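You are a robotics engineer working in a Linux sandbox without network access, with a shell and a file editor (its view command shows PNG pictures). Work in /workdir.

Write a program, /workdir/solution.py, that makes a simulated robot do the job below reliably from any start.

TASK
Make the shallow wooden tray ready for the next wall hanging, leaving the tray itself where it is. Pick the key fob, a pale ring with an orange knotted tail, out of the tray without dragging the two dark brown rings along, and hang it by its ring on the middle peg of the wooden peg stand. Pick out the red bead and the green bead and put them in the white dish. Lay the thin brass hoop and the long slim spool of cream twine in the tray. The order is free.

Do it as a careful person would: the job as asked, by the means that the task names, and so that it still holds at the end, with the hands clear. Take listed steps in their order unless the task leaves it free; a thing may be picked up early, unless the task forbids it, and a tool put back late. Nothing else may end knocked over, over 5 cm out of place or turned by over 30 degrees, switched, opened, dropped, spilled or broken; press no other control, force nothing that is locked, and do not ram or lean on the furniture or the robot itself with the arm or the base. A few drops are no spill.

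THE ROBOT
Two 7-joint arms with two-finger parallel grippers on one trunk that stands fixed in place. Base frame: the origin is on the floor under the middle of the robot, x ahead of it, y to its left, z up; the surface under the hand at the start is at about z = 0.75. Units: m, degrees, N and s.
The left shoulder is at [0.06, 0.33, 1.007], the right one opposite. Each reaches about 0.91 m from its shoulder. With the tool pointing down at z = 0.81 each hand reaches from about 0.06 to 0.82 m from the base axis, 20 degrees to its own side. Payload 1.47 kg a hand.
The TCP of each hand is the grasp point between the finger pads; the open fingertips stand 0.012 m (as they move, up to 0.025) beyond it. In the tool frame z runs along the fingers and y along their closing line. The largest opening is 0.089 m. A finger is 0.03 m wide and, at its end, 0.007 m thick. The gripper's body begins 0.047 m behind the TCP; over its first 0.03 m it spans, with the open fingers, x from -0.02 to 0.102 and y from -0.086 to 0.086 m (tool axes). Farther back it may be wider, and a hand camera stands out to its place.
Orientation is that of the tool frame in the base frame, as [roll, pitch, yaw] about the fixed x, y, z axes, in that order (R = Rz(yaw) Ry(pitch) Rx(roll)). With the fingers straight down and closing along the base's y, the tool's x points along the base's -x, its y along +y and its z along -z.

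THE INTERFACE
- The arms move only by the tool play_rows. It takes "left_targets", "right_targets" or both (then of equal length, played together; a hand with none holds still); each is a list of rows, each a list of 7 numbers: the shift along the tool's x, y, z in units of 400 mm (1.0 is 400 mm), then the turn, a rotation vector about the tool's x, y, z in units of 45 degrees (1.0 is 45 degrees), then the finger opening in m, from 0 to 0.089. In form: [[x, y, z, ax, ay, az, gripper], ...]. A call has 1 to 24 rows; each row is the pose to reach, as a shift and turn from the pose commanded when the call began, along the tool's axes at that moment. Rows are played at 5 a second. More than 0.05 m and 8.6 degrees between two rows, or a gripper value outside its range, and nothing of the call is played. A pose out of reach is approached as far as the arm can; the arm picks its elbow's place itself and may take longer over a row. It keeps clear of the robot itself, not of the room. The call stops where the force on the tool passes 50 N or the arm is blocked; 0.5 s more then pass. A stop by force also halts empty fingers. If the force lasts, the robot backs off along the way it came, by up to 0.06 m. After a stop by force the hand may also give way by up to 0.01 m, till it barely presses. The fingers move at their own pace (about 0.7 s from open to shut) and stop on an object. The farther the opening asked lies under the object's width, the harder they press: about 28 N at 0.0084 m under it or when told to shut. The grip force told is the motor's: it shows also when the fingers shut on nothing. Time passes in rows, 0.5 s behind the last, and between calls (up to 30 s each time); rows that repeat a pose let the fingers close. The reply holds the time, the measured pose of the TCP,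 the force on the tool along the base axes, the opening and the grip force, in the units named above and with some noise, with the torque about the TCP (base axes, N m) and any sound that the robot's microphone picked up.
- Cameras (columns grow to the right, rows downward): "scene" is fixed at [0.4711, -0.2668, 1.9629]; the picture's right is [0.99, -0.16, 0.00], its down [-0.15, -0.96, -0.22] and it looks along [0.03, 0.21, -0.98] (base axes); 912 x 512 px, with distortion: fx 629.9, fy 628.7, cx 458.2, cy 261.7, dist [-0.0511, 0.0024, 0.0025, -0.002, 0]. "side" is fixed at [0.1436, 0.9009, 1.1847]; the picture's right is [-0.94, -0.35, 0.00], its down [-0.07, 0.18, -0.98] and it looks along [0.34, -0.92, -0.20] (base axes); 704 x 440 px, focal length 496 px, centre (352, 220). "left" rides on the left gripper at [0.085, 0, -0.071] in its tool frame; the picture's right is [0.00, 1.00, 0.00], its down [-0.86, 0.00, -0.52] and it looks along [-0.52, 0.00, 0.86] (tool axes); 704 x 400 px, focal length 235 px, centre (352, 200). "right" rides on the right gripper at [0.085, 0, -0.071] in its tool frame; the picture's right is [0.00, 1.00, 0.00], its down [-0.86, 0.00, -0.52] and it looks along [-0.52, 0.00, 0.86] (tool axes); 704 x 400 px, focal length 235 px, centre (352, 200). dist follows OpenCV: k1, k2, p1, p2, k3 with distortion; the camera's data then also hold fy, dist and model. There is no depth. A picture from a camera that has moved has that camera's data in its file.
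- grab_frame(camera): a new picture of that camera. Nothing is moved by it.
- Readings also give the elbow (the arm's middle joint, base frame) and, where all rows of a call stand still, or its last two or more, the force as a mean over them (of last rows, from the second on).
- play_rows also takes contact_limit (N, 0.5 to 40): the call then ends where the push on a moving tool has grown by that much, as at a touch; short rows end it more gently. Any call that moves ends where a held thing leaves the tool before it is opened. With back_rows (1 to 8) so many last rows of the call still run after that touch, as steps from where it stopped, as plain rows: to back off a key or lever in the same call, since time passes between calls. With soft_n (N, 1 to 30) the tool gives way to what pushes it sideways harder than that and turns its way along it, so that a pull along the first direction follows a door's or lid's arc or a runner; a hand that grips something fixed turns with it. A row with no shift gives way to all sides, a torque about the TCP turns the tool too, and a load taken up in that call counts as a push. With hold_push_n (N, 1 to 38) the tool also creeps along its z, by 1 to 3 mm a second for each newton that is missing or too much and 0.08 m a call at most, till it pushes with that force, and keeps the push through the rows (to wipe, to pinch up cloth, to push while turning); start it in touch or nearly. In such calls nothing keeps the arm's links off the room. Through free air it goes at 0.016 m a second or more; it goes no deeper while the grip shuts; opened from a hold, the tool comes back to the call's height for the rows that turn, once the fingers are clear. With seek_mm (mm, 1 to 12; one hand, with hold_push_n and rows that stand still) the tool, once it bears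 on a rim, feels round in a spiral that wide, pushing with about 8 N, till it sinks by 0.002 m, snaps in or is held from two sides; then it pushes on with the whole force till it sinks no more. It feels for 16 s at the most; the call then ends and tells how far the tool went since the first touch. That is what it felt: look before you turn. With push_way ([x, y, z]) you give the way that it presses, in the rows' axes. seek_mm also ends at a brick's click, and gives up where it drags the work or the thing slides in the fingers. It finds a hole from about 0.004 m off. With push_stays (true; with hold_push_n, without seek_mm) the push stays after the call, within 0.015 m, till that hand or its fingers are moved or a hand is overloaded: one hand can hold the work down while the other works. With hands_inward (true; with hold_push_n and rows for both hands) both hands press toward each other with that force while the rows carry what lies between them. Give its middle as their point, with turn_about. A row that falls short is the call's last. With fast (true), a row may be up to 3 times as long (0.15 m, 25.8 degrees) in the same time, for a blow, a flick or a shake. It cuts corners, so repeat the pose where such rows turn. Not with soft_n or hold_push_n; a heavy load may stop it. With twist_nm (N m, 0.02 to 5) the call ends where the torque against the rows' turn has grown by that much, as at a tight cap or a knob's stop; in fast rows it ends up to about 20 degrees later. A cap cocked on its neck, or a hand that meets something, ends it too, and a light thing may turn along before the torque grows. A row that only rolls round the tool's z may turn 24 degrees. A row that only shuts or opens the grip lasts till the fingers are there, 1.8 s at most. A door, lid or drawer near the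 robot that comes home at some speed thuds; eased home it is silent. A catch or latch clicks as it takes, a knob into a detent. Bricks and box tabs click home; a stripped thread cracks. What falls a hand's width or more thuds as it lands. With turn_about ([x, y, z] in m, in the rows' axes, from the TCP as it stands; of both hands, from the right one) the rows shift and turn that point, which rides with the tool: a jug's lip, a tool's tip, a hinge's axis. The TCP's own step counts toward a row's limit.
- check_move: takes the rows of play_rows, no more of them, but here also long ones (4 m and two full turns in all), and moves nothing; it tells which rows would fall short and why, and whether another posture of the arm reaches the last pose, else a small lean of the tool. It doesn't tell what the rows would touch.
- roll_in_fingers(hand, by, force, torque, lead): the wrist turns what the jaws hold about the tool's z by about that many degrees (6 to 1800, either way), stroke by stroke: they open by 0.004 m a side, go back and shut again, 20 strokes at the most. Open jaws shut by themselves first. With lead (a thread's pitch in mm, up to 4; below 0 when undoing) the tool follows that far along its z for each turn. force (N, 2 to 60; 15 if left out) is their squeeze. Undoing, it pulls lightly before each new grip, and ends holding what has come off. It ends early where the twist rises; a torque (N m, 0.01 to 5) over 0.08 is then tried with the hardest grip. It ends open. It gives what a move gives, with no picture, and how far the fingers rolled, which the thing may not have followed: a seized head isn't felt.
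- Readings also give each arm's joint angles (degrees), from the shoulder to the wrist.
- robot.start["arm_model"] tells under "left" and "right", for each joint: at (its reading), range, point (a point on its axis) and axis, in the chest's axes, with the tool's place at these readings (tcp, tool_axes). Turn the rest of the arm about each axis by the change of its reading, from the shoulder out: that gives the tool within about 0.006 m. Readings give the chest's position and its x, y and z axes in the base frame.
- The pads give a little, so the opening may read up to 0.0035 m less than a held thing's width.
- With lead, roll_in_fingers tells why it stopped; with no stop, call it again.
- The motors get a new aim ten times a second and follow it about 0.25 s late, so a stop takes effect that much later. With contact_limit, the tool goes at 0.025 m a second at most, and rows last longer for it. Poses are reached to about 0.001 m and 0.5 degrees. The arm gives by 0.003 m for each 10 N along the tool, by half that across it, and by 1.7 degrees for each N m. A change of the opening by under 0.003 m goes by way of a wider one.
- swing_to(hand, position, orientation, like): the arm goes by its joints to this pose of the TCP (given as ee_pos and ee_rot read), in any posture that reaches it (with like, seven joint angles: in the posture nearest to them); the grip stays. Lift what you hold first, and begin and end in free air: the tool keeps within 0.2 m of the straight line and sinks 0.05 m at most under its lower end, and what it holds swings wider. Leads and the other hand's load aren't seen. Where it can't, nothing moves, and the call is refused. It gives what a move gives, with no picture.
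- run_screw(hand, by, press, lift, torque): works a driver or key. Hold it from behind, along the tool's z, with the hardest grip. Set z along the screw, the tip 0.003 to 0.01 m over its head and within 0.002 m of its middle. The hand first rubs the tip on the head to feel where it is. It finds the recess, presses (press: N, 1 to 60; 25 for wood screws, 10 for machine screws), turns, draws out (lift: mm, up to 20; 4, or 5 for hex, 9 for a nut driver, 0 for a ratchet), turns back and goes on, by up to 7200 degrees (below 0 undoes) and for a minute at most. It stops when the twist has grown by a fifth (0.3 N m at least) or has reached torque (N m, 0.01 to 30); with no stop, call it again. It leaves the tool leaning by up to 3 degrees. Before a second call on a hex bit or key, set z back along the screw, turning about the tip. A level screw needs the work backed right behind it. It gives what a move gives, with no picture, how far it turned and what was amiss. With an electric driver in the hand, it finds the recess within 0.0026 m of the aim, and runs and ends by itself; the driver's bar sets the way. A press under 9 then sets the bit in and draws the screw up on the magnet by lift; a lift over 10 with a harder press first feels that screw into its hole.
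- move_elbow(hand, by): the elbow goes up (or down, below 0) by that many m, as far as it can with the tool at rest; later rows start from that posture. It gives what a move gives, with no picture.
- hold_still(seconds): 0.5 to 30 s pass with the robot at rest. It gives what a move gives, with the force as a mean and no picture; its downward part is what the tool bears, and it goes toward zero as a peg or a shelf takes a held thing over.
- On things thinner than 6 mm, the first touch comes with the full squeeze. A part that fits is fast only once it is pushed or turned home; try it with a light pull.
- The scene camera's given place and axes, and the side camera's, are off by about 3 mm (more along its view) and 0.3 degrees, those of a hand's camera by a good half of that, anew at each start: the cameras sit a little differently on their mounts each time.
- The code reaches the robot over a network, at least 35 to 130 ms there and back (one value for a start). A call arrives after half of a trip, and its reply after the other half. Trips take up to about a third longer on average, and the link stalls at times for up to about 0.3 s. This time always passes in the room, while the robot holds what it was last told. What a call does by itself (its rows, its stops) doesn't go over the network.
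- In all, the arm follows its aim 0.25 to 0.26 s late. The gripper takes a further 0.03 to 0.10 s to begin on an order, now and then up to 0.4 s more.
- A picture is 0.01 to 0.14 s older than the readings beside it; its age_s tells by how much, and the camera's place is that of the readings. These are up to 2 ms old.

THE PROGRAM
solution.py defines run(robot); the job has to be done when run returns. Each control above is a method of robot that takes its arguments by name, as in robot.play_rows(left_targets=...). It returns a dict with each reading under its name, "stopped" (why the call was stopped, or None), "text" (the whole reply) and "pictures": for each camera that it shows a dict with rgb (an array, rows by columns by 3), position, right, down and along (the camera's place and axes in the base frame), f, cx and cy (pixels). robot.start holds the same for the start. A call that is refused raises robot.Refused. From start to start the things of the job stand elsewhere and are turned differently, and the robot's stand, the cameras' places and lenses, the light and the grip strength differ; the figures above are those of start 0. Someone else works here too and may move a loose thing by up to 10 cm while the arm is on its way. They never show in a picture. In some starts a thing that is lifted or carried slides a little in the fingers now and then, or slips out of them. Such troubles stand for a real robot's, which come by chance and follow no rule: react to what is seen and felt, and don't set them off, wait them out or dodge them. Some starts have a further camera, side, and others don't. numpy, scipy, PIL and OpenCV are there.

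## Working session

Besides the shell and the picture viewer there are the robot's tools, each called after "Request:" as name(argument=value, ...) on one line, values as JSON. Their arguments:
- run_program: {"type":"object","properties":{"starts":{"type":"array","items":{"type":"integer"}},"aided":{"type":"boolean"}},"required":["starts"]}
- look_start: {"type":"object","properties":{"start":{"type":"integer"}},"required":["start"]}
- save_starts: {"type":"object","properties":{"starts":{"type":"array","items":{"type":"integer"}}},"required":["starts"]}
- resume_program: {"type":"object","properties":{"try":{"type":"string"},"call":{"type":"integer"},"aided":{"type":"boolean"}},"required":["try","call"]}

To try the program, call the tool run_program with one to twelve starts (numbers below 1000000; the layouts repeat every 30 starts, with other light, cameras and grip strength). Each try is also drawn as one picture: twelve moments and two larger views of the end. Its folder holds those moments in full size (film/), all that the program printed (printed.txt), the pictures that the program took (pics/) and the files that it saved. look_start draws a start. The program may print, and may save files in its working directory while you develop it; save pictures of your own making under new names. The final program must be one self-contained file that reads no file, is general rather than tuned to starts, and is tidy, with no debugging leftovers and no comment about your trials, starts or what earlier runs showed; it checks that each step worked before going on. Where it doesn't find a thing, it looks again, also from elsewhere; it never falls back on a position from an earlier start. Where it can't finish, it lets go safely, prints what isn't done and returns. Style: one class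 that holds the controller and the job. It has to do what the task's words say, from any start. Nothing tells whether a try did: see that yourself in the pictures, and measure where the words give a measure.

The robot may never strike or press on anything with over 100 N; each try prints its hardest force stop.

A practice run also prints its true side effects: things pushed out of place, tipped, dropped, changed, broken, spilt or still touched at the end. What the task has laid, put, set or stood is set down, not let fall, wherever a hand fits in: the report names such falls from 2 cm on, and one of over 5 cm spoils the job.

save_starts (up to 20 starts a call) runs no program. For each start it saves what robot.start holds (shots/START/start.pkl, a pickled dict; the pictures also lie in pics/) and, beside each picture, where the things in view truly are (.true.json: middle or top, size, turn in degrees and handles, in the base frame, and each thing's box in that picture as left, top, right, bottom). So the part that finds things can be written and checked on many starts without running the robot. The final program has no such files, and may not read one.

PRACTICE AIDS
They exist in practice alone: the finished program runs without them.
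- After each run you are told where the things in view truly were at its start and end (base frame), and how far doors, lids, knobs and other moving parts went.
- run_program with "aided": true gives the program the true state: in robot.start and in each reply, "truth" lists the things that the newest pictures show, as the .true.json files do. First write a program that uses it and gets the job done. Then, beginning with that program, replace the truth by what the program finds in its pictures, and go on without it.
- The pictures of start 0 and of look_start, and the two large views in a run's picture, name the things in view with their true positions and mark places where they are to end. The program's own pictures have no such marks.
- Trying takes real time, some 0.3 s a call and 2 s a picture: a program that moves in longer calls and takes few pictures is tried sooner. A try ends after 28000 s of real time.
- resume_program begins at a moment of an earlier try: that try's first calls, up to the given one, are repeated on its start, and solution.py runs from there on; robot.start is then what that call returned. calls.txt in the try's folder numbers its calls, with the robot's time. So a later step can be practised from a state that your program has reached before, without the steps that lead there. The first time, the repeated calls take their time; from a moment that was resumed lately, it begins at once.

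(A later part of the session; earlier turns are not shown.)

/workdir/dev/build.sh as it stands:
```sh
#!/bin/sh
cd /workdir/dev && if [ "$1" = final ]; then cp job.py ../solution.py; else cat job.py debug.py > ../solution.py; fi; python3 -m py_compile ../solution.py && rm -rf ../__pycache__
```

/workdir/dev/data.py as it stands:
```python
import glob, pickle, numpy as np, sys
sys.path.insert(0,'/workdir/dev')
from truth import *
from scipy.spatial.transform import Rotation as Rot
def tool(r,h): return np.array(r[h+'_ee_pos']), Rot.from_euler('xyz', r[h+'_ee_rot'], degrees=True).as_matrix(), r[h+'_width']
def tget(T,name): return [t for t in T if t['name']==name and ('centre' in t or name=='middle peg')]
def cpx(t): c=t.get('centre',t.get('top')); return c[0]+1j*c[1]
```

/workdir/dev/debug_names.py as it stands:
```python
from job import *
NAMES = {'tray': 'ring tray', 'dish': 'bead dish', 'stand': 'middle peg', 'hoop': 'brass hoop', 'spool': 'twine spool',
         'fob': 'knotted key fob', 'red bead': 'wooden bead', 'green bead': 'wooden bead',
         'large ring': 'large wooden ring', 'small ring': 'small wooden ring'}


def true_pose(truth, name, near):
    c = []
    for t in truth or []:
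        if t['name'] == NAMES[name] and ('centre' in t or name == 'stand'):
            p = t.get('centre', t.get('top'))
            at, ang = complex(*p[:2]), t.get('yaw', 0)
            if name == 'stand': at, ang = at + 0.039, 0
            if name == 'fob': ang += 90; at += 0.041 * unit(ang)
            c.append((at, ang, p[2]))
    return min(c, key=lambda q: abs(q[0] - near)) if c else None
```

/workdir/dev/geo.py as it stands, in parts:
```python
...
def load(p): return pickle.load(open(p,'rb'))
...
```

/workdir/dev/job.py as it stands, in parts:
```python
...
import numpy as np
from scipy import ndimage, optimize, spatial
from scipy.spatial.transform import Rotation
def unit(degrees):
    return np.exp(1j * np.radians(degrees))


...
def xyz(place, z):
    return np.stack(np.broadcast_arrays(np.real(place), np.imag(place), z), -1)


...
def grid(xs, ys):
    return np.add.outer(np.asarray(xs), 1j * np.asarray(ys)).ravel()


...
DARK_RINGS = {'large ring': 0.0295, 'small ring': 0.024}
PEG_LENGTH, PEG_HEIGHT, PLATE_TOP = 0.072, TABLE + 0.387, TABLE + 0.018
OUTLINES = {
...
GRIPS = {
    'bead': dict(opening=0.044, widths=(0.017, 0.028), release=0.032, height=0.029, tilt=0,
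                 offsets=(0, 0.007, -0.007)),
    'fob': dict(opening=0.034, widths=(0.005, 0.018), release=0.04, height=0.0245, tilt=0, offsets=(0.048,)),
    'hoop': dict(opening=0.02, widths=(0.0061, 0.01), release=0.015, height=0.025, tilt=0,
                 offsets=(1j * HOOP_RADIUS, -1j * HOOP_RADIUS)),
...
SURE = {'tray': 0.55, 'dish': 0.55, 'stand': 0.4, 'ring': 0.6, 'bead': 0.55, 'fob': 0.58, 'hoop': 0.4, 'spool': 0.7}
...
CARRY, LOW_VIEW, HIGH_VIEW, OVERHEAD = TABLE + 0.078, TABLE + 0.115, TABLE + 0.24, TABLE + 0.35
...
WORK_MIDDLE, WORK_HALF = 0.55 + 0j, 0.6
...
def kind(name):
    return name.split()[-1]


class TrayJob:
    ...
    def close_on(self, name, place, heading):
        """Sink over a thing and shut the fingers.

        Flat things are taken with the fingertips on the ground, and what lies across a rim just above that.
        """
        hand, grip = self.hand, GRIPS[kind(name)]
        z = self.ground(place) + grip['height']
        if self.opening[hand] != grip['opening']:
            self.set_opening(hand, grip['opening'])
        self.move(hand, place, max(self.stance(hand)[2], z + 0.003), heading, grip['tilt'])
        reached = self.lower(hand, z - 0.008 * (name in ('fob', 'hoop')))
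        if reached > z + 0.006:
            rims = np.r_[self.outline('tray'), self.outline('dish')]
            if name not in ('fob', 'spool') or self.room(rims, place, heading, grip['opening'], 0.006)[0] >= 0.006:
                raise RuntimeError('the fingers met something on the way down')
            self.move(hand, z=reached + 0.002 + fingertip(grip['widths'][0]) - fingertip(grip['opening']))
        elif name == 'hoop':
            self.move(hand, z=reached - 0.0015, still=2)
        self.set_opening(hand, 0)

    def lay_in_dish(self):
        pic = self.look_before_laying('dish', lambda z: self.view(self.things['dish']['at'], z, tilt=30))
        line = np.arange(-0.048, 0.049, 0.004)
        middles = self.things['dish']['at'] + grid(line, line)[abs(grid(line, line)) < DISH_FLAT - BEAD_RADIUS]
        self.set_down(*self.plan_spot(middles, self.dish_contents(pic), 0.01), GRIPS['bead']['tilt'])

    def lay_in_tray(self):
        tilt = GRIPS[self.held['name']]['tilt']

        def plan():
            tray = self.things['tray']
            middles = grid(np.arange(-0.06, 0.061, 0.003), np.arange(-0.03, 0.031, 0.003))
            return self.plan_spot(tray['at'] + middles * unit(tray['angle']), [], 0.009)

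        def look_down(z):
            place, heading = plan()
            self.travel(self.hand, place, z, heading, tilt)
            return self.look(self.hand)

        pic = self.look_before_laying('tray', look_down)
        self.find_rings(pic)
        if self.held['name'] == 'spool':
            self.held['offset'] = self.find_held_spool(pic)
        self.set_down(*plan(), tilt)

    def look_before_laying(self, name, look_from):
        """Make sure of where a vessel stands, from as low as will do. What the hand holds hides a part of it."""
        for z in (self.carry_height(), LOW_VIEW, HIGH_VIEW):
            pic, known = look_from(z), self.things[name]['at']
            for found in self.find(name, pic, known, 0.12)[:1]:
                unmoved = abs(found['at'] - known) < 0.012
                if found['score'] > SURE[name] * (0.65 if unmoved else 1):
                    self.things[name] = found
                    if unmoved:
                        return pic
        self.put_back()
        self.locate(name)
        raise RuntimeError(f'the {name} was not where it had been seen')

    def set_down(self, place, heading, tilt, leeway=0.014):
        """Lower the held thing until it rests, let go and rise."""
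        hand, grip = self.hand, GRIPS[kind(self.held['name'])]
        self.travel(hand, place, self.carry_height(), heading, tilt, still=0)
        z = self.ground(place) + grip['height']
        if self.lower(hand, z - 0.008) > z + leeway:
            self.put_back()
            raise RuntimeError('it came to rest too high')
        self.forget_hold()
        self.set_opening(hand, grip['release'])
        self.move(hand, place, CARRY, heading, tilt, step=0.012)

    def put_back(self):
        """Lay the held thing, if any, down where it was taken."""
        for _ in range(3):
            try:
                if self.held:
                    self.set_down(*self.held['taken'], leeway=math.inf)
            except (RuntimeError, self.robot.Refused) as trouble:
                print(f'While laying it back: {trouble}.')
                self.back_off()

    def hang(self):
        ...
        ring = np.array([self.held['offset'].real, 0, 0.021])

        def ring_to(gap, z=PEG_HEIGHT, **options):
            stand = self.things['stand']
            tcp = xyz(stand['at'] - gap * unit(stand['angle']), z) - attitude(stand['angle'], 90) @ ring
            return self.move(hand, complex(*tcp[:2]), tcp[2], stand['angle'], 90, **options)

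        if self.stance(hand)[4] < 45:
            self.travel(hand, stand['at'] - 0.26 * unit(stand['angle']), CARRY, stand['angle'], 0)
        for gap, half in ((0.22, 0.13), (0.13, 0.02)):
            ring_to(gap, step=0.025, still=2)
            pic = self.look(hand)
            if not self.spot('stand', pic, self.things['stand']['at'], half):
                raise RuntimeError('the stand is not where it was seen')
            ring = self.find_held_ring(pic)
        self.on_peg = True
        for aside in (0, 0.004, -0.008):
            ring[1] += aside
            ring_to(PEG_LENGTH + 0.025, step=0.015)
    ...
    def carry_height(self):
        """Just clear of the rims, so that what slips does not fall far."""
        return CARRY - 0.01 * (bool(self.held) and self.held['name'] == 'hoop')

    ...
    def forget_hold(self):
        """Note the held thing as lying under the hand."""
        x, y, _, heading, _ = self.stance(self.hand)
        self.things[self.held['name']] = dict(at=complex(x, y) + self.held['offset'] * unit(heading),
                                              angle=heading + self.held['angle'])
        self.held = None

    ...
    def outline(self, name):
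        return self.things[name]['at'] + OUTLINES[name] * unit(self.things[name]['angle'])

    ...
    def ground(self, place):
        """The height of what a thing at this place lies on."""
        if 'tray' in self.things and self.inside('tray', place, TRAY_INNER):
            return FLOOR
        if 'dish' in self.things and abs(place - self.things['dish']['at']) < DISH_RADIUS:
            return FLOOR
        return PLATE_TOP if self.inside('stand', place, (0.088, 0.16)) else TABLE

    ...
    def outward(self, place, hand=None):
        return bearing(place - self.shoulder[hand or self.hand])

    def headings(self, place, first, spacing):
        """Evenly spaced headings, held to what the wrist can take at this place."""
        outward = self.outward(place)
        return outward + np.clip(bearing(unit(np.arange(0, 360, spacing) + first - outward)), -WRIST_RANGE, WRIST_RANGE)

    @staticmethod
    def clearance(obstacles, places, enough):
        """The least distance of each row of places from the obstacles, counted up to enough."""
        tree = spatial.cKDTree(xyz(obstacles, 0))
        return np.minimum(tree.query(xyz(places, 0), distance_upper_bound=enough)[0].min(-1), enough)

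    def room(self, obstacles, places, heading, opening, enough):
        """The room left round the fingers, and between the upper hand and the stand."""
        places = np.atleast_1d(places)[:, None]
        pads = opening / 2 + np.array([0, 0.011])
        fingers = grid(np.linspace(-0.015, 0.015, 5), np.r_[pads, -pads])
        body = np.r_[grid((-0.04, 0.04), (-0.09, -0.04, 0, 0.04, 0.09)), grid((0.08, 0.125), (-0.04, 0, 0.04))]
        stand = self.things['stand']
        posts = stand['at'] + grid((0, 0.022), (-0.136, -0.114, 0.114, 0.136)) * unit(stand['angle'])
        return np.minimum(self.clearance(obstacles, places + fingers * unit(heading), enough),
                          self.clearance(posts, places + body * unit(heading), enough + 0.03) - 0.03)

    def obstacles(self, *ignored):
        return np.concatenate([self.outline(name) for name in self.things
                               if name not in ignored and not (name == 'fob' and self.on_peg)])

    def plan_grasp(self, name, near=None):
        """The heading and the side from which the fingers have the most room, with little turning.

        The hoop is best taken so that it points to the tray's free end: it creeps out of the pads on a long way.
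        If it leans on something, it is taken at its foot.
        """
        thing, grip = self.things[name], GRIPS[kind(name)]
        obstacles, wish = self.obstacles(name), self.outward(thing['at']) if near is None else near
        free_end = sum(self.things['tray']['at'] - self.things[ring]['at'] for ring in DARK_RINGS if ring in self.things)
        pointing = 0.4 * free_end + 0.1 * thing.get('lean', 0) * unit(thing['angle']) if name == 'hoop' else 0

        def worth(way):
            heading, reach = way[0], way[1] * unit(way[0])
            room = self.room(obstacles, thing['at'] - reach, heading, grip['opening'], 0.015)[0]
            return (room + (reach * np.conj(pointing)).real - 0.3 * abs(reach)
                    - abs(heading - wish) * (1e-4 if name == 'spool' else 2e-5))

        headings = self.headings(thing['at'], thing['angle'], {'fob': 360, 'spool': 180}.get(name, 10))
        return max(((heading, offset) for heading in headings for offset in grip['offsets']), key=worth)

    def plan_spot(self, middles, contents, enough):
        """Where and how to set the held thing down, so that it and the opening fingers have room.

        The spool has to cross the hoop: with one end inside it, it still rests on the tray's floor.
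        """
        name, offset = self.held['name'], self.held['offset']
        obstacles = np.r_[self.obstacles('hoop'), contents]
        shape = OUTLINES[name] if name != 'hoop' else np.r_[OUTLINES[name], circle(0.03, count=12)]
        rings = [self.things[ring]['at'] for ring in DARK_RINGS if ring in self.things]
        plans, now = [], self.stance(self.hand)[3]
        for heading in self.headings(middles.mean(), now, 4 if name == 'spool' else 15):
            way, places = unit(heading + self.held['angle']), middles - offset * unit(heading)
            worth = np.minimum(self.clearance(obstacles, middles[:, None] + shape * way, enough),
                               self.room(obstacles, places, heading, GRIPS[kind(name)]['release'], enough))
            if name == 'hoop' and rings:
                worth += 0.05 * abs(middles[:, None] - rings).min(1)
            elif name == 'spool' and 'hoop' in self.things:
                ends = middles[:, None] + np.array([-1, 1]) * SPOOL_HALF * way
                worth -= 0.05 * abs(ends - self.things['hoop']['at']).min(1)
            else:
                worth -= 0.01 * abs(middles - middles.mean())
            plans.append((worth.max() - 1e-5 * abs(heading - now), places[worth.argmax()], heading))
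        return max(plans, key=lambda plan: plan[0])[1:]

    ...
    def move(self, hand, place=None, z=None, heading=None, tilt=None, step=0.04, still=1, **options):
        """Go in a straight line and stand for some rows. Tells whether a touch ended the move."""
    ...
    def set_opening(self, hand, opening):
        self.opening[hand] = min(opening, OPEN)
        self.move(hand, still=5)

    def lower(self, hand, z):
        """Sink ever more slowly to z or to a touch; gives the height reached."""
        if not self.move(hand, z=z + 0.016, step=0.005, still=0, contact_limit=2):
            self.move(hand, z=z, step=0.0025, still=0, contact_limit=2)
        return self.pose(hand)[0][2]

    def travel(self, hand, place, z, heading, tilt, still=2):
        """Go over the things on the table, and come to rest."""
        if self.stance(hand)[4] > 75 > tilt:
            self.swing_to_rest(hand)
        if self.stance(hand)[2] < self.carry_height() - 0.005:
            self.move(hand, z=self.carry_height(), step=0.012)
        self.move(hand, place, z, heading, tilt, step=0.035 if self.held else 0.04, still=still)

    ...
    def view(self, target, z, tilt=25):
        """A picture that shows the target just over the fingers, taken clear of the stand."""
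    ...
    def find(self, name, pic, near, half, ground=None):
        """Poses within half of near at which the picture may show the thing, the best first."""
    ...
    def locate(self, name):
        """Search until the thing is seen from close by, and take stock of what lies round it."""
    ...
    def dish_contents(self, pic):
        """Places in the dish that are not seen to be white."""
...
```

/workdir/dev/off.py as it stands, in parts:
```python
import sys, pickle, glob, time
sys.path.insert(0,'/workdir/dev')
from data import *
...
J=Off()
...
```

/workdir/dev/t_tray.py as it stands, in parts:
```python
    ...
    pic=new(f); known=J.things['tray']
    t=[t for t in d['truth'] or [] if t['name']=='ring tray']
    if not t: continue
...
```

```bash
cd /workdir/dev && sed -i "s/t=\[t for t in d\['truth'\] or \[\] if t\['name'\]=='ring tray'\]/t=[t for t in d['truth'] or [] if t['name']=='ring tray' and 'centre' in t]/" t_tray.py && python3 t_tray.py
```

```text
017_start1/v022.pkl hoop 0.816 known 2.8 | 2mm 0.66/0.51; 58mm 0.42/0.29; 57mm 0.42/0.29;
017_start1/v027.pkl spool 0.828 known 0.9 | 2mm 0.52/0.36; 59mm 0.38/0.27;
017_start1/v028.pkl spool 0.866 known 0.9 | 3mm 0.51/0.36; 170mm 0.36/0.25;
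017_start1/v029.pkl spool 0.989 known 0.9 | 40mm 0.39/0.27;
017_start1/v037.pkl spool 0.825 known 1.5 | 1mm 0.52/0.37; 55mm 0.26/0.19; 68mm 0.24/0.17;
017_start1/v038.pkl spool 0.864 known 1.5 | 3mm 0.58/0.40; 49mm 0.31/0.22;
017_start1/v043.pkl spool 0.829 known 3.2 | 2mm 0.55/0.38; 45mm 0.31/0.22; 71mm 0.29/0.20;
017_start1/v044.pkl spool 0.865 known 3.2 | 2mm 0.62/0.43; 51mm 0.36/0.25;
017_start1/v047.pkl spool 0.829 known 2.2 | 2mm 0.55/0.38; 57mm 0.31/0.22; 43mm 0.31/0.22;
017_start1/v048.pkl spool 0.864 known 2.2 | 2mm 0.62/0.43; 51mm 0.37/0.26;
017_start1/v051.pkl spool 0.827 known 2.3 | 2mm 0.53/0.37; 43mm 0.30/0.21; 71mm 0.28/0.19;
017_start1/v052.pkl spool 0.864 known 2.3 | 3mm 0.61/0.42; 52mm 0.35/0.24;
017_start2/v020.pkl hoop 0.818 known 2.0 | 1mm 0.59/0.42; 69mm 0.37/0.26; 30mm 0.29/0.20;
017_start2/v025.pkl spool 0.827 known 2.1 | 2mm 0.56/0.39; 57mm 0.44/0.30;
017_start2/v028.pkl spool 0.828 known 2.0 | 3mm 0.58/0.40; 57mm 0.39/0.28;
017_start2/v033.pkl spool 0.828 known 1.6 | 2mm 0.52/0.36; 57mm 0.39/0.28;
017_start2/v034.pkl spool 0.864 known 1.6 | 3mm 0.51/0.36; 59mm 0.42/0.29;
017_start2/v035.pkl spool 0.991 known 1.6 | 3mm 0.43/0.30;
017_start2/v039.pkl spool 0.829 known 4.7 | 2mm 0.49/0.35; 57mm 0.42/0.29;
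017_start2/v040.pkl spool 0.865 known 4.7 | 2mm 0.54/0.38; 58mm 0.52/0.36;
017_start2/v041.pkl spool 0.989 known 4.7 | 3mm 0.52/0.36;
017_start2/v045.pkl spool 0.828 known 5.2 | 2mm 0.53/0.37;
017_start2/v046.pkl spool 0.866 known 5.2 | 2mm 0.52/0.37;
017_start2/v047.pkl spool 0.989 known 5.2 | 
017_start2/v051.pkl spool 0.829 known 5.8 | 3mm 0.57/0.40; 58mm 0.37/0.26;
017_start2/v054.pkl spool 0.828 known 0.5 | 1mm 0.54/0.38; 58mm 0.36/0.26;
017_start2/v055.pkl spool 0.865 known 0.5 | 3mm 0.54/0.38;
017_start2/v056.pkl spool 0.991 known 0.5 | 
018_start4/v018.pkl hoop 0.818 known 2.1 | 4mm 0.69/0.50; 50mm 0.47/0.33; 55mm 0.38/0.26;
018_start4/v023.pkl spool 0.827 known 2.2 | 13mm 0.41/0.28; 93mm 0.32/0.23; 41mm 0.32/0.22;
018_start4/v024.pkl spool 0.865 known 2.2 | 8mm 0.51/0.36; 50mm 0.34/0.23;
018_start5/v020.pkl hoop 0.816 known 1.1 | 2mm 0.66/0.46; 65mm 0.43/0.30;
018_start5/v025.pkl spool 0.829 known 1.6 | 4mm 0.52/0.36; 55mm 0.37/0.26; 37mm 0.36/0.25;
018_start6/v018.pkl hoop 0.817 known 2.8 | 1mm 0.68/0.50; 62mm 0.41/0.29; 59mm 0.41/0.29;
018_start6/v023.pkl spool 0.828 known 3.0 | 2mm 0.52/0.37; 58mm 0.34/0.24; 99mm 0.32/0.22;
018_start7/v036.pkl spool 0.829 known 1.9 | 4mm 0.41/0.28; 41mm 0.29/0.21;
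019_start10/v022.pkl spool 0.828 known 2.0 | 3mm 0.50/0.35; 62mm 0.35/0.25; 59mm 0.33/0.23;
019_start11/v018.pkl hoop 0.813 known 1.1 | 3mm 0.69/0.50; 51mm 0.47/0.33; 58mm 0.38/0.27;
019_start11/v023.pkl spool 0.827 known 1.2 | 2mm 0.46/0.32; 55mm 0.39/0.27; 60mm 0.36/0.25;
019_start12/v031.pkl hoop 0.819 known 5.6 | 3mm 0.65/0.50; 54mm 0.43/0.30; 53mm 0.41/0.29;
019_start12/v035.pkl hoop 0.817 known 3.7 | 98mm 0.34/0.24; 70mm 0.30/0.21; 38mm 0.29/0.20;
019_start12/v036.pkl hoop 0.865 known 3.7 | 85mm 0.49/0.34; 4mm 0.41/0.29; 58mm 0.39/0.28;
019_start12/v037.pkl hoop 0.99 known 3.7 | 3mm 0.69/0.55; 51mm 0.34/0.34;
019_start12/v042.pkl spool 0.831 known 4.3 | 22mm 0.36/0.25; 51mm 0.33/0.23; 33mm 0.33/0.23;
019_start12/v043.pkl spool 0.865 known 4.3 | 6mm 0.54/0.38; 54mm 0.37/0.26; 168mm 0.34/0.24;
019_start12/v046.pkl spool 0.827 known 5.8 | 59mm 0.32/0.22; 5mm 0.32/0.22;
019_start12/v047.pkl spool 0.864 known 5.8 | 13mm 0.48/0.33;
019_start7/v018.pkl hoop 0.816 known 2.0 | 2mm 0.67/0.47; 54mm 0.45/0.31;
019_start7/v023.pkl spool 0.826 known 1.9 | 3mm 0.46/0.33; 62mm 0.29/0.20; 71mm 0.27/0.19;
019_start8/v020.pkl hoop 0.818 known 1.4 | 2mm 0.68/0.49; 61mm 0.44/0.31; 58mm 0.40/0.28;
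019_start8/v025.pkl spool 0.826 known 2.6 | 3mm 0.48/0.34; 57mm 0.32/0.22; 108mm 0.30/0.21;
019_start9/v018.pkl hoop 0.818 known 1.9 | 3mm 0.70/0.52; 56mm 0.47/0.33; 50mm 0.41/0.29;
019_start9/v023.pkl spool 0.826 known 2.5 | 11mm 0.40/0.28; 47mm 0.35/0.24; 45mm 0.33/0.23;
019_start9/v024.pkl spool 0.864 known 2.5 | 6mm 0.52/0.37; 48mm 0.36/0.26;
020_start12/v030.pkl hoop 0.819 known 2.7 | 92mm 0.43/0.30;
020_start12/v031.pkl hoop 0.866 known 2.7 | 89mm 0.46/0.32;
020_start12/v032.pkl hoop 0.989 known 2.7 | 4mm 0.67/0.52;
020_start12/v037.pkl spool 0.828 known 4.5 | 2mm 0.49/0.34; 57mm 0.37/0.26; 36mm 0.35/0.24;
021_start13/v048.pkl hoop 0.818 known 3.5 | 0mm 0.71/0.51; 56mm 0.48/0.34; 48mm 0.40/0.28;
021_start13/v058.pkl spool 0.828 known 2.3 | 2mm 0.41/0.29; 41mm 0.35/0.24;
021_start14/v043.pkl hoop 0.817 known 1.6 | 3mm 0.71/0.50; 60mm 0.49/0.35;
021_start14/v053.pkl spool 0.828 known 1.6 | 1mm 0.54/0.38; 55mm 0.40/0.28; 43mm 0.38/0.26;
021_start15/v042.pkl hoop 0.817 known 1.4 | 3mm 0.70/0.49; 58mm 0.52/0.36;
021_start15/v050.pkl spool 0.826 known 1.5 | 13mm 0.39/0.27; 49mm 0.32/0.22; 60mm 0.32/0.22;
021_start15/v051.pkl spool 0.864 known 1.5 | 9mm 0.55/0.39; 49mm 0.38/0.29;
021_start15/v054.pkl spool 0.828 known 1.8 | 2mm 0.57/0.40; 49mm 0.50/0.35; 52mm 0.39/0.28;
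021_start16/v037.pkl hoop 0.818 known 3.9 | 2mm 0.61/0.43; 59mm 0.44/0.31;
021_start16/v045.pkl spool 0.826 known 3.6 | 2mm 0.44/0.31; 57mm 0.33/0.23;
021_start16/v048.pkl spool 0.829 known 3.7 | 1mm 0.54/0.38; 58mm 0.50/0.35;
021_start17/v051.pkl hoop 0.817 known 0.9 | 2mm 0.64/0.45; 58mm 0.44/0.31;
021_start17/v056.pkl spool 0.828 known 1.3 | 5mm 0.45/0.31; 43mm 0.32/0.23; 85mm 0.30/0.21;
021_start17/v061.pkl spool 0.828 known 0.2 | 3mm 0.45/0.31; 50mm 0.39/0.27; 56mm 0.31/0.21;
021_start18/v040.pkl hoop 0.819 known 0.5 | 2mm 0.60/0.42; 57mm 0.41/0.29; 53mm 0.31/0.21;
021_start18/v051.pkl spool 0.828 known 1.0 | 8mm 0.45/0.32; 63mm 0.41/0.29;
021_start18/v054.pkl spool 0.827 known 8.2 | 8mm 0.42/0.29;
```

```bash
cd /workdir/dev && cp job.py job_v4.py && python3 - <<'E'
s=open('job.py').read()
def rep(a,b,n=1):
    global s
    assert s.count(a)==n,(a,s.count(a))
    s=s.replace(a,b)
rep("self.view(self.things['dish']['at'], z, tilt=30))","self.view(self.things['dish']['at'], z, tilt=18))")
rep("""        self.set_down(*self.plan_spot(middles, self.dish_contents(pic), 0.01), GRIPS['bead']['tilt'])
""","""        self.lay_in('dish', *self.plan_spot(middles, self.dish_contents(pic), 0.01), GRIPS['bead']['tilt'])
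""")
rep("""        self.set_down(*plan(), tilt)
""","""        self.lay_in('tray', *plan(), tilt)
""")
rep('''        for z in (self.carry_height(), LOW_VIEW, HIGH_VIEW):
            pic, known = look_from(z), self.things[name]['at']
            for found in self.find(name, pic, known, 0.12)[:1]:
                unmoved = abs(found['at'] - known) < 0.012
                if found['score'] > SURE[name] * (0.65 if unmoved else 1):
                    self.things[name] = found
                    if unmoved:
                        return pic
        self.put_back()
        self.locate(name)
        raise RuntimeError(f'the {name} was not where it had been seen')

    def set_down(self, place, heading, tilt, leeway=0.014):
        """Lower the held thing until it rests, let go and rise."""
        hand, grip = self.hand, GRIPS[kind(self.held['name'])]
        self.travel(hand, place, self.carry_height(), heading, tilt, still=0)
        z = self.ground(place) + grip['height']
        if self.lower(hand, z - 0.008) > z + leeway:
            self.put_back()
            raise RuntimeError('it came to rest too high')
        self.forget_hold()
        self.set_opening(hand, grip['release'])
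        self.move(hand, place, CARRY, heading, tilt, step=0.012)
''','''        for z in (self.carry_height(), self.carry_height(), LOW_VIEW, HIGH_VIEW):
            pic, known = look_from(z), self.things[name]['at']
            for found in self.find(name, pic, known, 0.12)[:1]:
                if found['score'] > 1.1 * SURE[name]:
                    self.things[name] = found
                if found['score'] > 0.65 * SURE[name] and abs(found['at'] - known) < 0.024:
                    return pic
        self.put_back()
        self.locate(name)
        raise RuntimeError(f'the {name} was not where it had been seen')

    def lay_in(self, vessel, place, heading, tilt):
        if not self.set_down(place, heading, tilt, leeway=0.014):
            self.put_back()
            self.locate(vessel)
            raise RuntimeError(f'it came to rest too high over the {vessel}')

    def set_down(self, place, heading, tilt, leeway=math.inf):
        """Lower the held thing until it rests; if that is low enough, let go and rise. Tells whether it was."""
        hand, grip = self.hand, GRIPS[kind(self.held['name'])]
        self.travel(hand, place, self.carry_height(), heading, tilt, still=0)
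        z = self.ground(place) + grip['height']
        if self.lower(hand, z - 0.008) > z + leeway:
            return False
        self.forget_hold()
        self.set_opening(hand, grip['release'])
        self.move(hand, place, CARRY, heading, tilt, step=0.012)
        return True
''')
rep("self.set_down(*self.held['taken'], leeway=math.inf)","self.set_down(*self.held['taken'])")
# B
rep("""            self.travel(hand, stand['at'] - 0.26 * unit(stand['angle']), CARRY, stand['angle'], 0)
        for gap, half in ((0.22, 0.13), (0.13, 0.02)):
""","""            self.travel(hand, stand['at'] - (0.26 + 0.05j) * unit(stand['angle']), CARRY, stand['angle'], 0)
        for gap, half in ((0.21 + 0.05j, 0.13), (0.13, 0.02)):
""")
# C
rep("offsets=(0, 0.007, -0.007)),","offsets=(0, 0.005, -0.005, 0.009, -0.009)),")
rep('''    @staticmethod
    def clearance(obstacles, places, enough):
        """The least distance of each row of places from the obstacles, counted up to enough."""
        tree = spatial.cKDTree(xyz(obstacles, 0))
        return np.minimum(tree.query(xyz(places, 0), distance_upper_bound=enough)[0].min(-1), enough)

    def room(self, obstacles, places, heading, opening, enough):
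        """The room left round the fingers, and between the upper hand and the stand."""
        places = np.atleast_1d(places)[:, None]
        pads = opening / 2 + np.array([0, 0.011])
        fingers = grid(np.linspace(-0.015, 0.015, 5), np.r_[pads, -pads])
        body = np.r_[grid((-0.04, 0.04), (-0.09, -0.04, 0, 0.04, 0.09)), grid((0.08, 0.125), (-0.04, 0, 0.04))]
        stand = self.things['stand']
        posts = stand['at'] + grid((0, 0.022), (-0.136, -0.114, 0.114, 0.136)) * unit(stand['angle'])
        return np.minimum(self.clearance(obstacles, places + fingers * unit(heading), enough),
                          self.clearance(posts, places + body * unit(heading), enough + 0.03) - 0.03)
''','''    @staticmethod
    def clearance(obstacles):
        """A function that gives the least distance of each row of places from the obstacles."""
        def cells(places):
            mm = (places - WORK_MIDDLE) * 1000 + 700.5 + 700.5j
            return tuple(np.clip(part, 0, 1400).astype(int) for part in (mm.real, mm.imag))

        free = np.ones((1401, 1401), np.uint8)
        free[cells(obstacles)] = 0
        distance = cv2.distanceTransform(free, cv2.DIST_L2, cv2.DIST_MASK_PRECISE) / 1000
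        return lambda places: distance[cells(places)].min(-1)

    def room(self, clearance, places, heading, opening):
        """The room left round the fingers, and between the upper hand and the stand."""
        places = np.asarray(places)[..., None]
        pads = opening / 2 + np.linspace(0, 0.011, 4)
        fingers = grid(np.linspace(-0.015, 0.015, 11), np.r_[pads, -pads])
        body = np.r_[grid((-0.04, 0.04), (-0.09, -0.04, 0, 0.04, 0.09)), grid((0.08, 0.125), (-0.04, 0, 0.04))]
        stand = self.things['stand']
        posts = stand['at'] + grid((0, 0.022), (-0.136, -0.114, 0.114, 0.136)) * unit(stand['angle'])
        return np.minimum(clearance(places + fingers * unit(heading)),
                          abs(places + np.subtract.outer(body * unit(heading), posts).ravel()).min(-1) - 0.03)
''')
rep("""            rims = np.r_[self.outline('tray'), self.outline('dish')]
            if name not in ('fob', 'spool') or self.room(rims, place, heading, grip['opening'], 0.006)[0] >= 0.006:
""","""            rims = self.clearance(np.r_[self.outline('tray'), self.outline('dish')])
            if name not in ('fob', 'spool') or self.room(rims, place, heading, grip['opening']) > 0.006:
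""")
rep("""        obstacles, wish = self.obstacles(name), self.outward(thing['at']) if near is None else near
""","""        wish = self.outward(thing['at']) if near is None else near
        clearances = self.clearance(self.obstacles(name)), self.clearance(self.obstacles(name, *FLAT))
""")
rep("""            room = self.room(obstacles, thing['at'] - reach, heading, grip['opening'], 0.015)[0]
            return (room + (reach * np.conj(pointing)).real - 0.3 * abs(reach)
                    - abs(heading - wish) * (1e-4 if name == 'spool' else 2e-5))
""","""            rooms = [self.room(clearance, thing['at'] - reach, heading, grip['opening']) for clearance in clearances]
            return (0.01 * np.sqrt(np.clip(rooms, 0, 0.015) / 0.015).sum() + (reach * np.conj(pointing)).real
                    - 0.3 * abs(reach) - abs(heading - wish) * (1e-4 if name == 'spool' else 2e-5))
""")
rep("""        obstacles = np.r_[self.obstacles('hoop'), contents]
""","""        clearance = self.clearance(np.r_[self.obstacles('hoop'), contents])
""")
rep("""            worth = np.minimum(self.clearance(obstacles, middles[:, None] + shape * way, enough),
                               self.room(obstacles, places, heading, GRIPS[kind(name)]['release'], enough))
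""","""            worth = np.minimum(clearance(middles[:, None] + shape * way).clip(max=enough),
                               self.room(clearance, places, heading, GRIPS[kind(name)]['release']))
""")
rep("PEG_LENGTH, PEG_HEIGHT, PLATE_TOP =","FLAT = ('fob', 'hoop', *DARK_RINGS)\nPEG_LENGTH, PEG_HEIGHT, PLATE_TOP =")
rep("from scipy import ndimage, optimize, spatial","from scipy import ndimage, optimize")
open('job.py','w').write(s)
E
cat > t_plan.py <<'E'
from off import *
import glob, importlib, job_v4
class Old(job_v4.TrayJob):
    def __init__(self): self.things={}; self.held=None; self.hand='right'; self.on_peg=False; self.shoulder={'left':0.06+0.33j,'right':0.06-0.33j}
O=Old()
for f in sorted(glob.glob('/workdir/runs/019*/v*.pkl')+glob.glob('/workdir/runs/021_start1[37]/v*.pkl')):
    d=pickle.load(open(f,'rb'))
    if d['camera']=='scene': continue
    for K in (J,O):
        K.things=dict(d['things']); K.held=d['held']; K.hand=d['camera']; K.commanded={d['camera']:d['tool']}
    if d['held'] and d['held']['name'] in('spool','hoop') and d['tool'][0][2]<0.84:
        out=[]
        for K in (O,J):
            t0=time.time(); tray=K.things['tray']
            m=grid(np.arange(-0.06, 0.061, 0.003), np.arange(-0.03, 0.031, 0.003))
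            p=K.plan_spot(tray['at'] + m * unit(tray['angle']), [], 0.009); out.append(f'{p[0]:.3f} {p[1]:.0f} {time.time()-t0:.1f}s')
        print(f.split('runs/')[1],d['held']['name'],out)
    elif not d['held'] and abs(d['tool'][0][2]-0.828)<0.004:
        at=complex(*d['tool'][0][:2])
        names=[n for n in ('red bead','green bead','fob','hoop','spool') if n in d['things']]
        if not names: continue
        n=min(names,key=lambda n:abs(abs(d['things'][n]['at']-at)-{'hoop':0.059,'fob':0.048}.get(n,0)))
        out=[]
        for K in (O,J):
            t0=time.time(); p=K.plan_grasp(n); out.append(f'{p[0]:.0f} {p[1]:.3f} {time.time()-t0:.1f}s')
        print(f.split('runs/')[1],'grasp',n,out)
E
python3 t_plan.py | head -90
```

```text
019_start10/v004.pkl grasp red bead ['11 0.000 0.1s', '11 0.000 0.2s']
019_start10/v008.pkl grasp green bead ['133 0.007 0.1s', '133 0.009 0.2s']
019_start10/v012.pkl grasp fob ['-96 0.048 0.0s', '-96 0.048 0.1s']
019_start10/v017.pkl grasp hoop ['13 0.000+0.059j 0.1s', '13 0.000+0.059j 0.1s']
019_start10/v021.pkl grasp spool ['-25 0.000 0.0s', '-25 0.000 0.1s']
019_start10/v022.pkl spool ['0.435+0.059j -80 5.7s', '0.435+0.059j -80 0.7s']
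019_start11/v004.pkl grasp red bead ['18 0.000 0.2s', '18 0.000 0.2s']
019_start11/v008.pkl grasp green bead ['0 0.000 0.2s', '0 0.000 0.2s']
019_start11/v012.pkl grasp fob ['-90 0.048 0.0s', '-90 0.048 0.1s']
019_start11/v017.pkl grasp hoop ['10 0.000+0.059j 0.1s', '10 0.000+0.059j 0.1s']
019_start11/v018.pkl hoop ['0.380-0.041j 0 2.5s', '0.380-0.041j 0 0.2s']
019_start11/v022.pkl grasp spool ['-31 0.000 0.0s', '-31 0.000 0.1s']
019_start11/v023.pkl spool ['0.398-0.058j -72 5.7s', '0.398-0.058j -72 0.6s']
019_start12/v004.pkl grasp red bead ['2 0.000 0.1s', '2 0.000 0.2s']
019_start12/v008.pkl grasp green bead ['-7 0.000 0.2s', '3 0.000 0.2s']
019_start12/v012.pkl grasp fob ['86 0.048 0.0s', '86 0.048 0.1s']
019_start12/v030.pkl grasp hoop ['-7 0.000-0.059j 0.1s', '-7 0.000-0.059j 0.1s']
019_start12/v031.pkl hoop ['0.268+0.072j 3 2.4s', '0.274+0.069j 3 0.2s']
019_start12/v034.pkl grasp hoop ['50 0.000+0.059j 0.1s', '70 0.000+0.059j 0.1s']
019_start12/v035.pkl hoop ['0.316-0.005j 65 2.2s', '0.299-0.026j 50 0.2s']
019_start12/v041.pkl grasp spool ['-30 0.000 0.0s', '-30 0.000 0.1s']
019_start12/v042.pkl spool ['0.272+0.084j -102 5.8s', '0.256+0.082j -82 0.6s']
019_start12/v045.pkl grasp spool ['-28 0.000 0.0s', '-28 0.000 0.1s']
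019_start12/v046.pkl spool ['0.262+0.095j -88 6.0s', '0.262+0.095j -88 0.8s']
019_start7/v004.pkl grasp red bead ['3 0.000 0.2s', '3 0.000 0.2s']
019_start7/v008.pkl grasp green bead ['131 0.007 0.2s', '131 0.009 0.2s']
019_start7/v012.pkl grasp fob ['-99 0.048 0.0s', '-99 0.048 0.1s']
019_start7/v017.pkl grasp hoop ['-9 0.000+0.059j 0.1s', '-9 0.000+0.059j 0.2s']
019_start7/v018.pkl hoop ['0.423-0.017j 1 2.3s', '0.420-0.017j 1 0.2s']
019_start7/v022.pkl grasp spool ['-30 0.000 0.0s', '-30 0.000 0.1s']
019_start7/v023.pkl spool ['0.428-0.028j -80 5.6s', '0.428-0.028j -80 0.6s']
019_start8/v004.pkl grasp red bead ['11 0.000 0.2s', '21 0.000 0.2s']
019_start8/v008.pkl grasp green bead ['0 0.000 0.2s', '0 0.000 0.2s']
019_start8/v012.pkl grasp fob ['-89 0.048 0.0s', '-89 0.048 0.1s']
019_start8/v017.pkl grasp hoop ['-9 0.000+0.059j 0.1s', '-9 0.000+0.059j 0.1s']
019_start8/v019.pkl grasp hoop ['-12 0.000+0.059j 0.1s', '-12 0.000+0.059j 0.1s']
019_start8/v020.pkl hoop ['0.366+0.010j -12 1.9s', '0.366+0.010j -12 0.2s']
019_start8/v024.pkl grasp spool ['-30 0.000 0.0s', '-30 0.000 0.1s']
019_start8/v025.pkl spool ['0.395-0.002j -76 6.2s', '0.395-0.002j -76 0.6s']
019_start9/v004.pkl grasp red bead ['11 0.000 0.2s', '21 0.000 0.2s']
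019_start9/v008.pkl grasp green bead ['1 0.000 0.1s', '141 0.009 0.2s']
019_start9/v012.pkl grasp fob ['-89 0.048 0.0s', '-89 0.048 0.1s']
019_start9/v017.pkl grasp hoop ['12 0.000+0.059j 0.1s', '12 0.000+0.059j 0.1s']
019_start9/v018.pkl hoop ['0.421-0.002j 2 2.2s', '0.421-0.002j 2 0.2s']
019_start9/v022.pkl grasp spool ['-31 0.000 0.0s', '-31 0.000 0.1s']
019_start9/v023.pkl spool ['0.432+0.039j -65 5.6s', '0.432+0.039j -65 0.6s']
021_start13/v004.pkl grasp red bead ['22 0.000 0.2s', '22 0.000 0.2s']
021_start13/v007.pkl grasp red bead ['30 0.000 0.2s', '10 -0.005 0.2s']
021_start13/v011.pkl grasp green bead ['152 0.007 0.1s', '152 0.009 0.2s']
021_start13/v014.pkl grasp green bead ['52 0.000 0.1s', '12 -0.005 0.2s']
021_start13/v016.pkl grasp green bead ['61 0.000 0.2s', '21 -0.005 0.2s']
021_start13/v018.pkl grasp green bead ['61 0.000 0.2s', '11 -0.005 0.2s']
021_start13/v020.pkl grasp green bead ['51 0.000 0.2s', '11 -0.005 0.1s']
021_start13/v022.pkl grasp green bead ['31 0.000 0.1s', '21 -0.005 0.2s']
021_start13/v026.pkl grasp fob ['-73 0.048 0.0s', '-73 0.048 0.1s']
021_start13/v030.pkl grasp fob ['19 0.048 0.0s', '19 0.048 0.1s']
021_start13/v039.pkl grasp fob ['-39 0.048 0.0s', '-39 0.048 0.1s']
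021_start13/v044.pkl grasp hoop ['1 0.000+0.059j 0.1s', '1 0.000+0.059j 0.1s']
021_start13/v047.pkl grasp hoop ['12 0.000+0.059j 0.1s', '12 0.000+0.059j 0.1s']
021_start13/v048.pkl hoop ['0.310+0.027j 22 1.6s', '0.307+0.027j 22 0.2s']
021_start13/v052.pkl grasp spool ['-31 0.000 0.0s', '-31 0.000 0.1s']
021_start13/v055.pkl grasp spool ['-33 0.000 0.0s', '-33 0.000 0.1s']
021_start13/v057.pkl grasp spool ['131 0.000 0.0s', '131 0.000 0.1s']
021_start13/v058.pkl spool ['0.295+0.068j 123 5.1s', '0.295+0.068j 123 0.6s']
021_start17/v004.pkl grasp red bead ['11 0.000 0.2s', '11 0.000 0.2s']
021_start17/v007.pkl grasp red bead ['50 0.000 0.2s', '0 0.009 0.2s']
021_start17/v009.pkl grasp red bead ['33 0.000 0.1s', '3 0.009 0.1s']
021_start17/v011.pkl grasp red bead ['36 0.000 0.1s', '66 0.000 0.2s']
021_start17/v013.pkl grasp red bead ['20 0.000 0.1s', '10 0.009 0.1s']
021_start17/v015.pkl grasp red bead ['40 0.000 0.1s', '0 0.009 0.2s']
021_start17/v017.pkl grasp red bead ['30 0.000 0.2s', '0 0.009 0.2s']
021_start17/v019.pkl grasp red bead ['20 0.000 0.2s', '0 0.009 0.2s']
021_start17/v022.pkl grasp green bead ['1 0.000 0.1s', '1 0.000 0.2s']
021_start17/v025.pkl grasp green bead ['30 0.000 0.1s', '-30 0.000 0.1s']
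021_start17/v029.pkl grasp fob ['-88 0.048 0.0s', '-88 0.048 0.1s']
021_start17/v032.pkl grasp fob ['2 0.048 0.0s', '2 0.048 0.1s']
021_start17/v034.pkl grasp fob ['2 0.048 0.0s', '2 0.048 0.1s']
021_start17/v036.pkl grasp fob ['2 0.048 0.0s', '2 0.048 0.1s']
021_start17/v038.pkl grasp fob ['2 0.048 0.0s', '2 0.048 0.1s']
021_start17/v040.pkl grasp fob ['2 0.048 0.0s', '2 0.048 0.1s']
021_start17/v042.pkl grasp fob ['2 0.048 0.0s', '2 0.048 0.1s']
021_start17/v044.pkl grasp fob ['2 0.048 0.0s', '2 0.048 0.1s']
021_start17/v047.pkl grasp hoop ['0 0.000+0.059j 0.1s', '0 0.000+0.059j 0.1s']
021_start17/v050.pkl grasp hoop ['22 0.000-0.059j 0.1s', '12 0.000-0.059j 0.1s']
021_start17/v051.pkl hoop ['0.383+0.104j 51 1.6s', '0.383+0.104j 51 0.2s']
021_start17/v055.pkl grasp spool ['-28 0.000 0.0s', '-28 0.000 0.1s']
021_start17/v056.pkl spool ['0.434+0.052j -59 4.8s', '0.437+0.052j -59 0.5s']
021_start17/v058.pkl grasp spool ['118 0.000 0.0s', '118 0.000 0.1s']
021_start17/v060.pkl grasp spool ['111 0.000 0.0s', '111 0.000 0.1s']
021_start17/v061.pkl spool ['0.436+0.050j 108 4.0s', '0.436+0.050j 108 0.5s']
```

```bash
cd /workdir && dev/build.sh && tail -3 solution.py
```

```text
def run(robot):
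    for f in glob.glob('v[0-9][0-9][0-9].pkl'): os.remove(f)
    Debug(robot).run()
```

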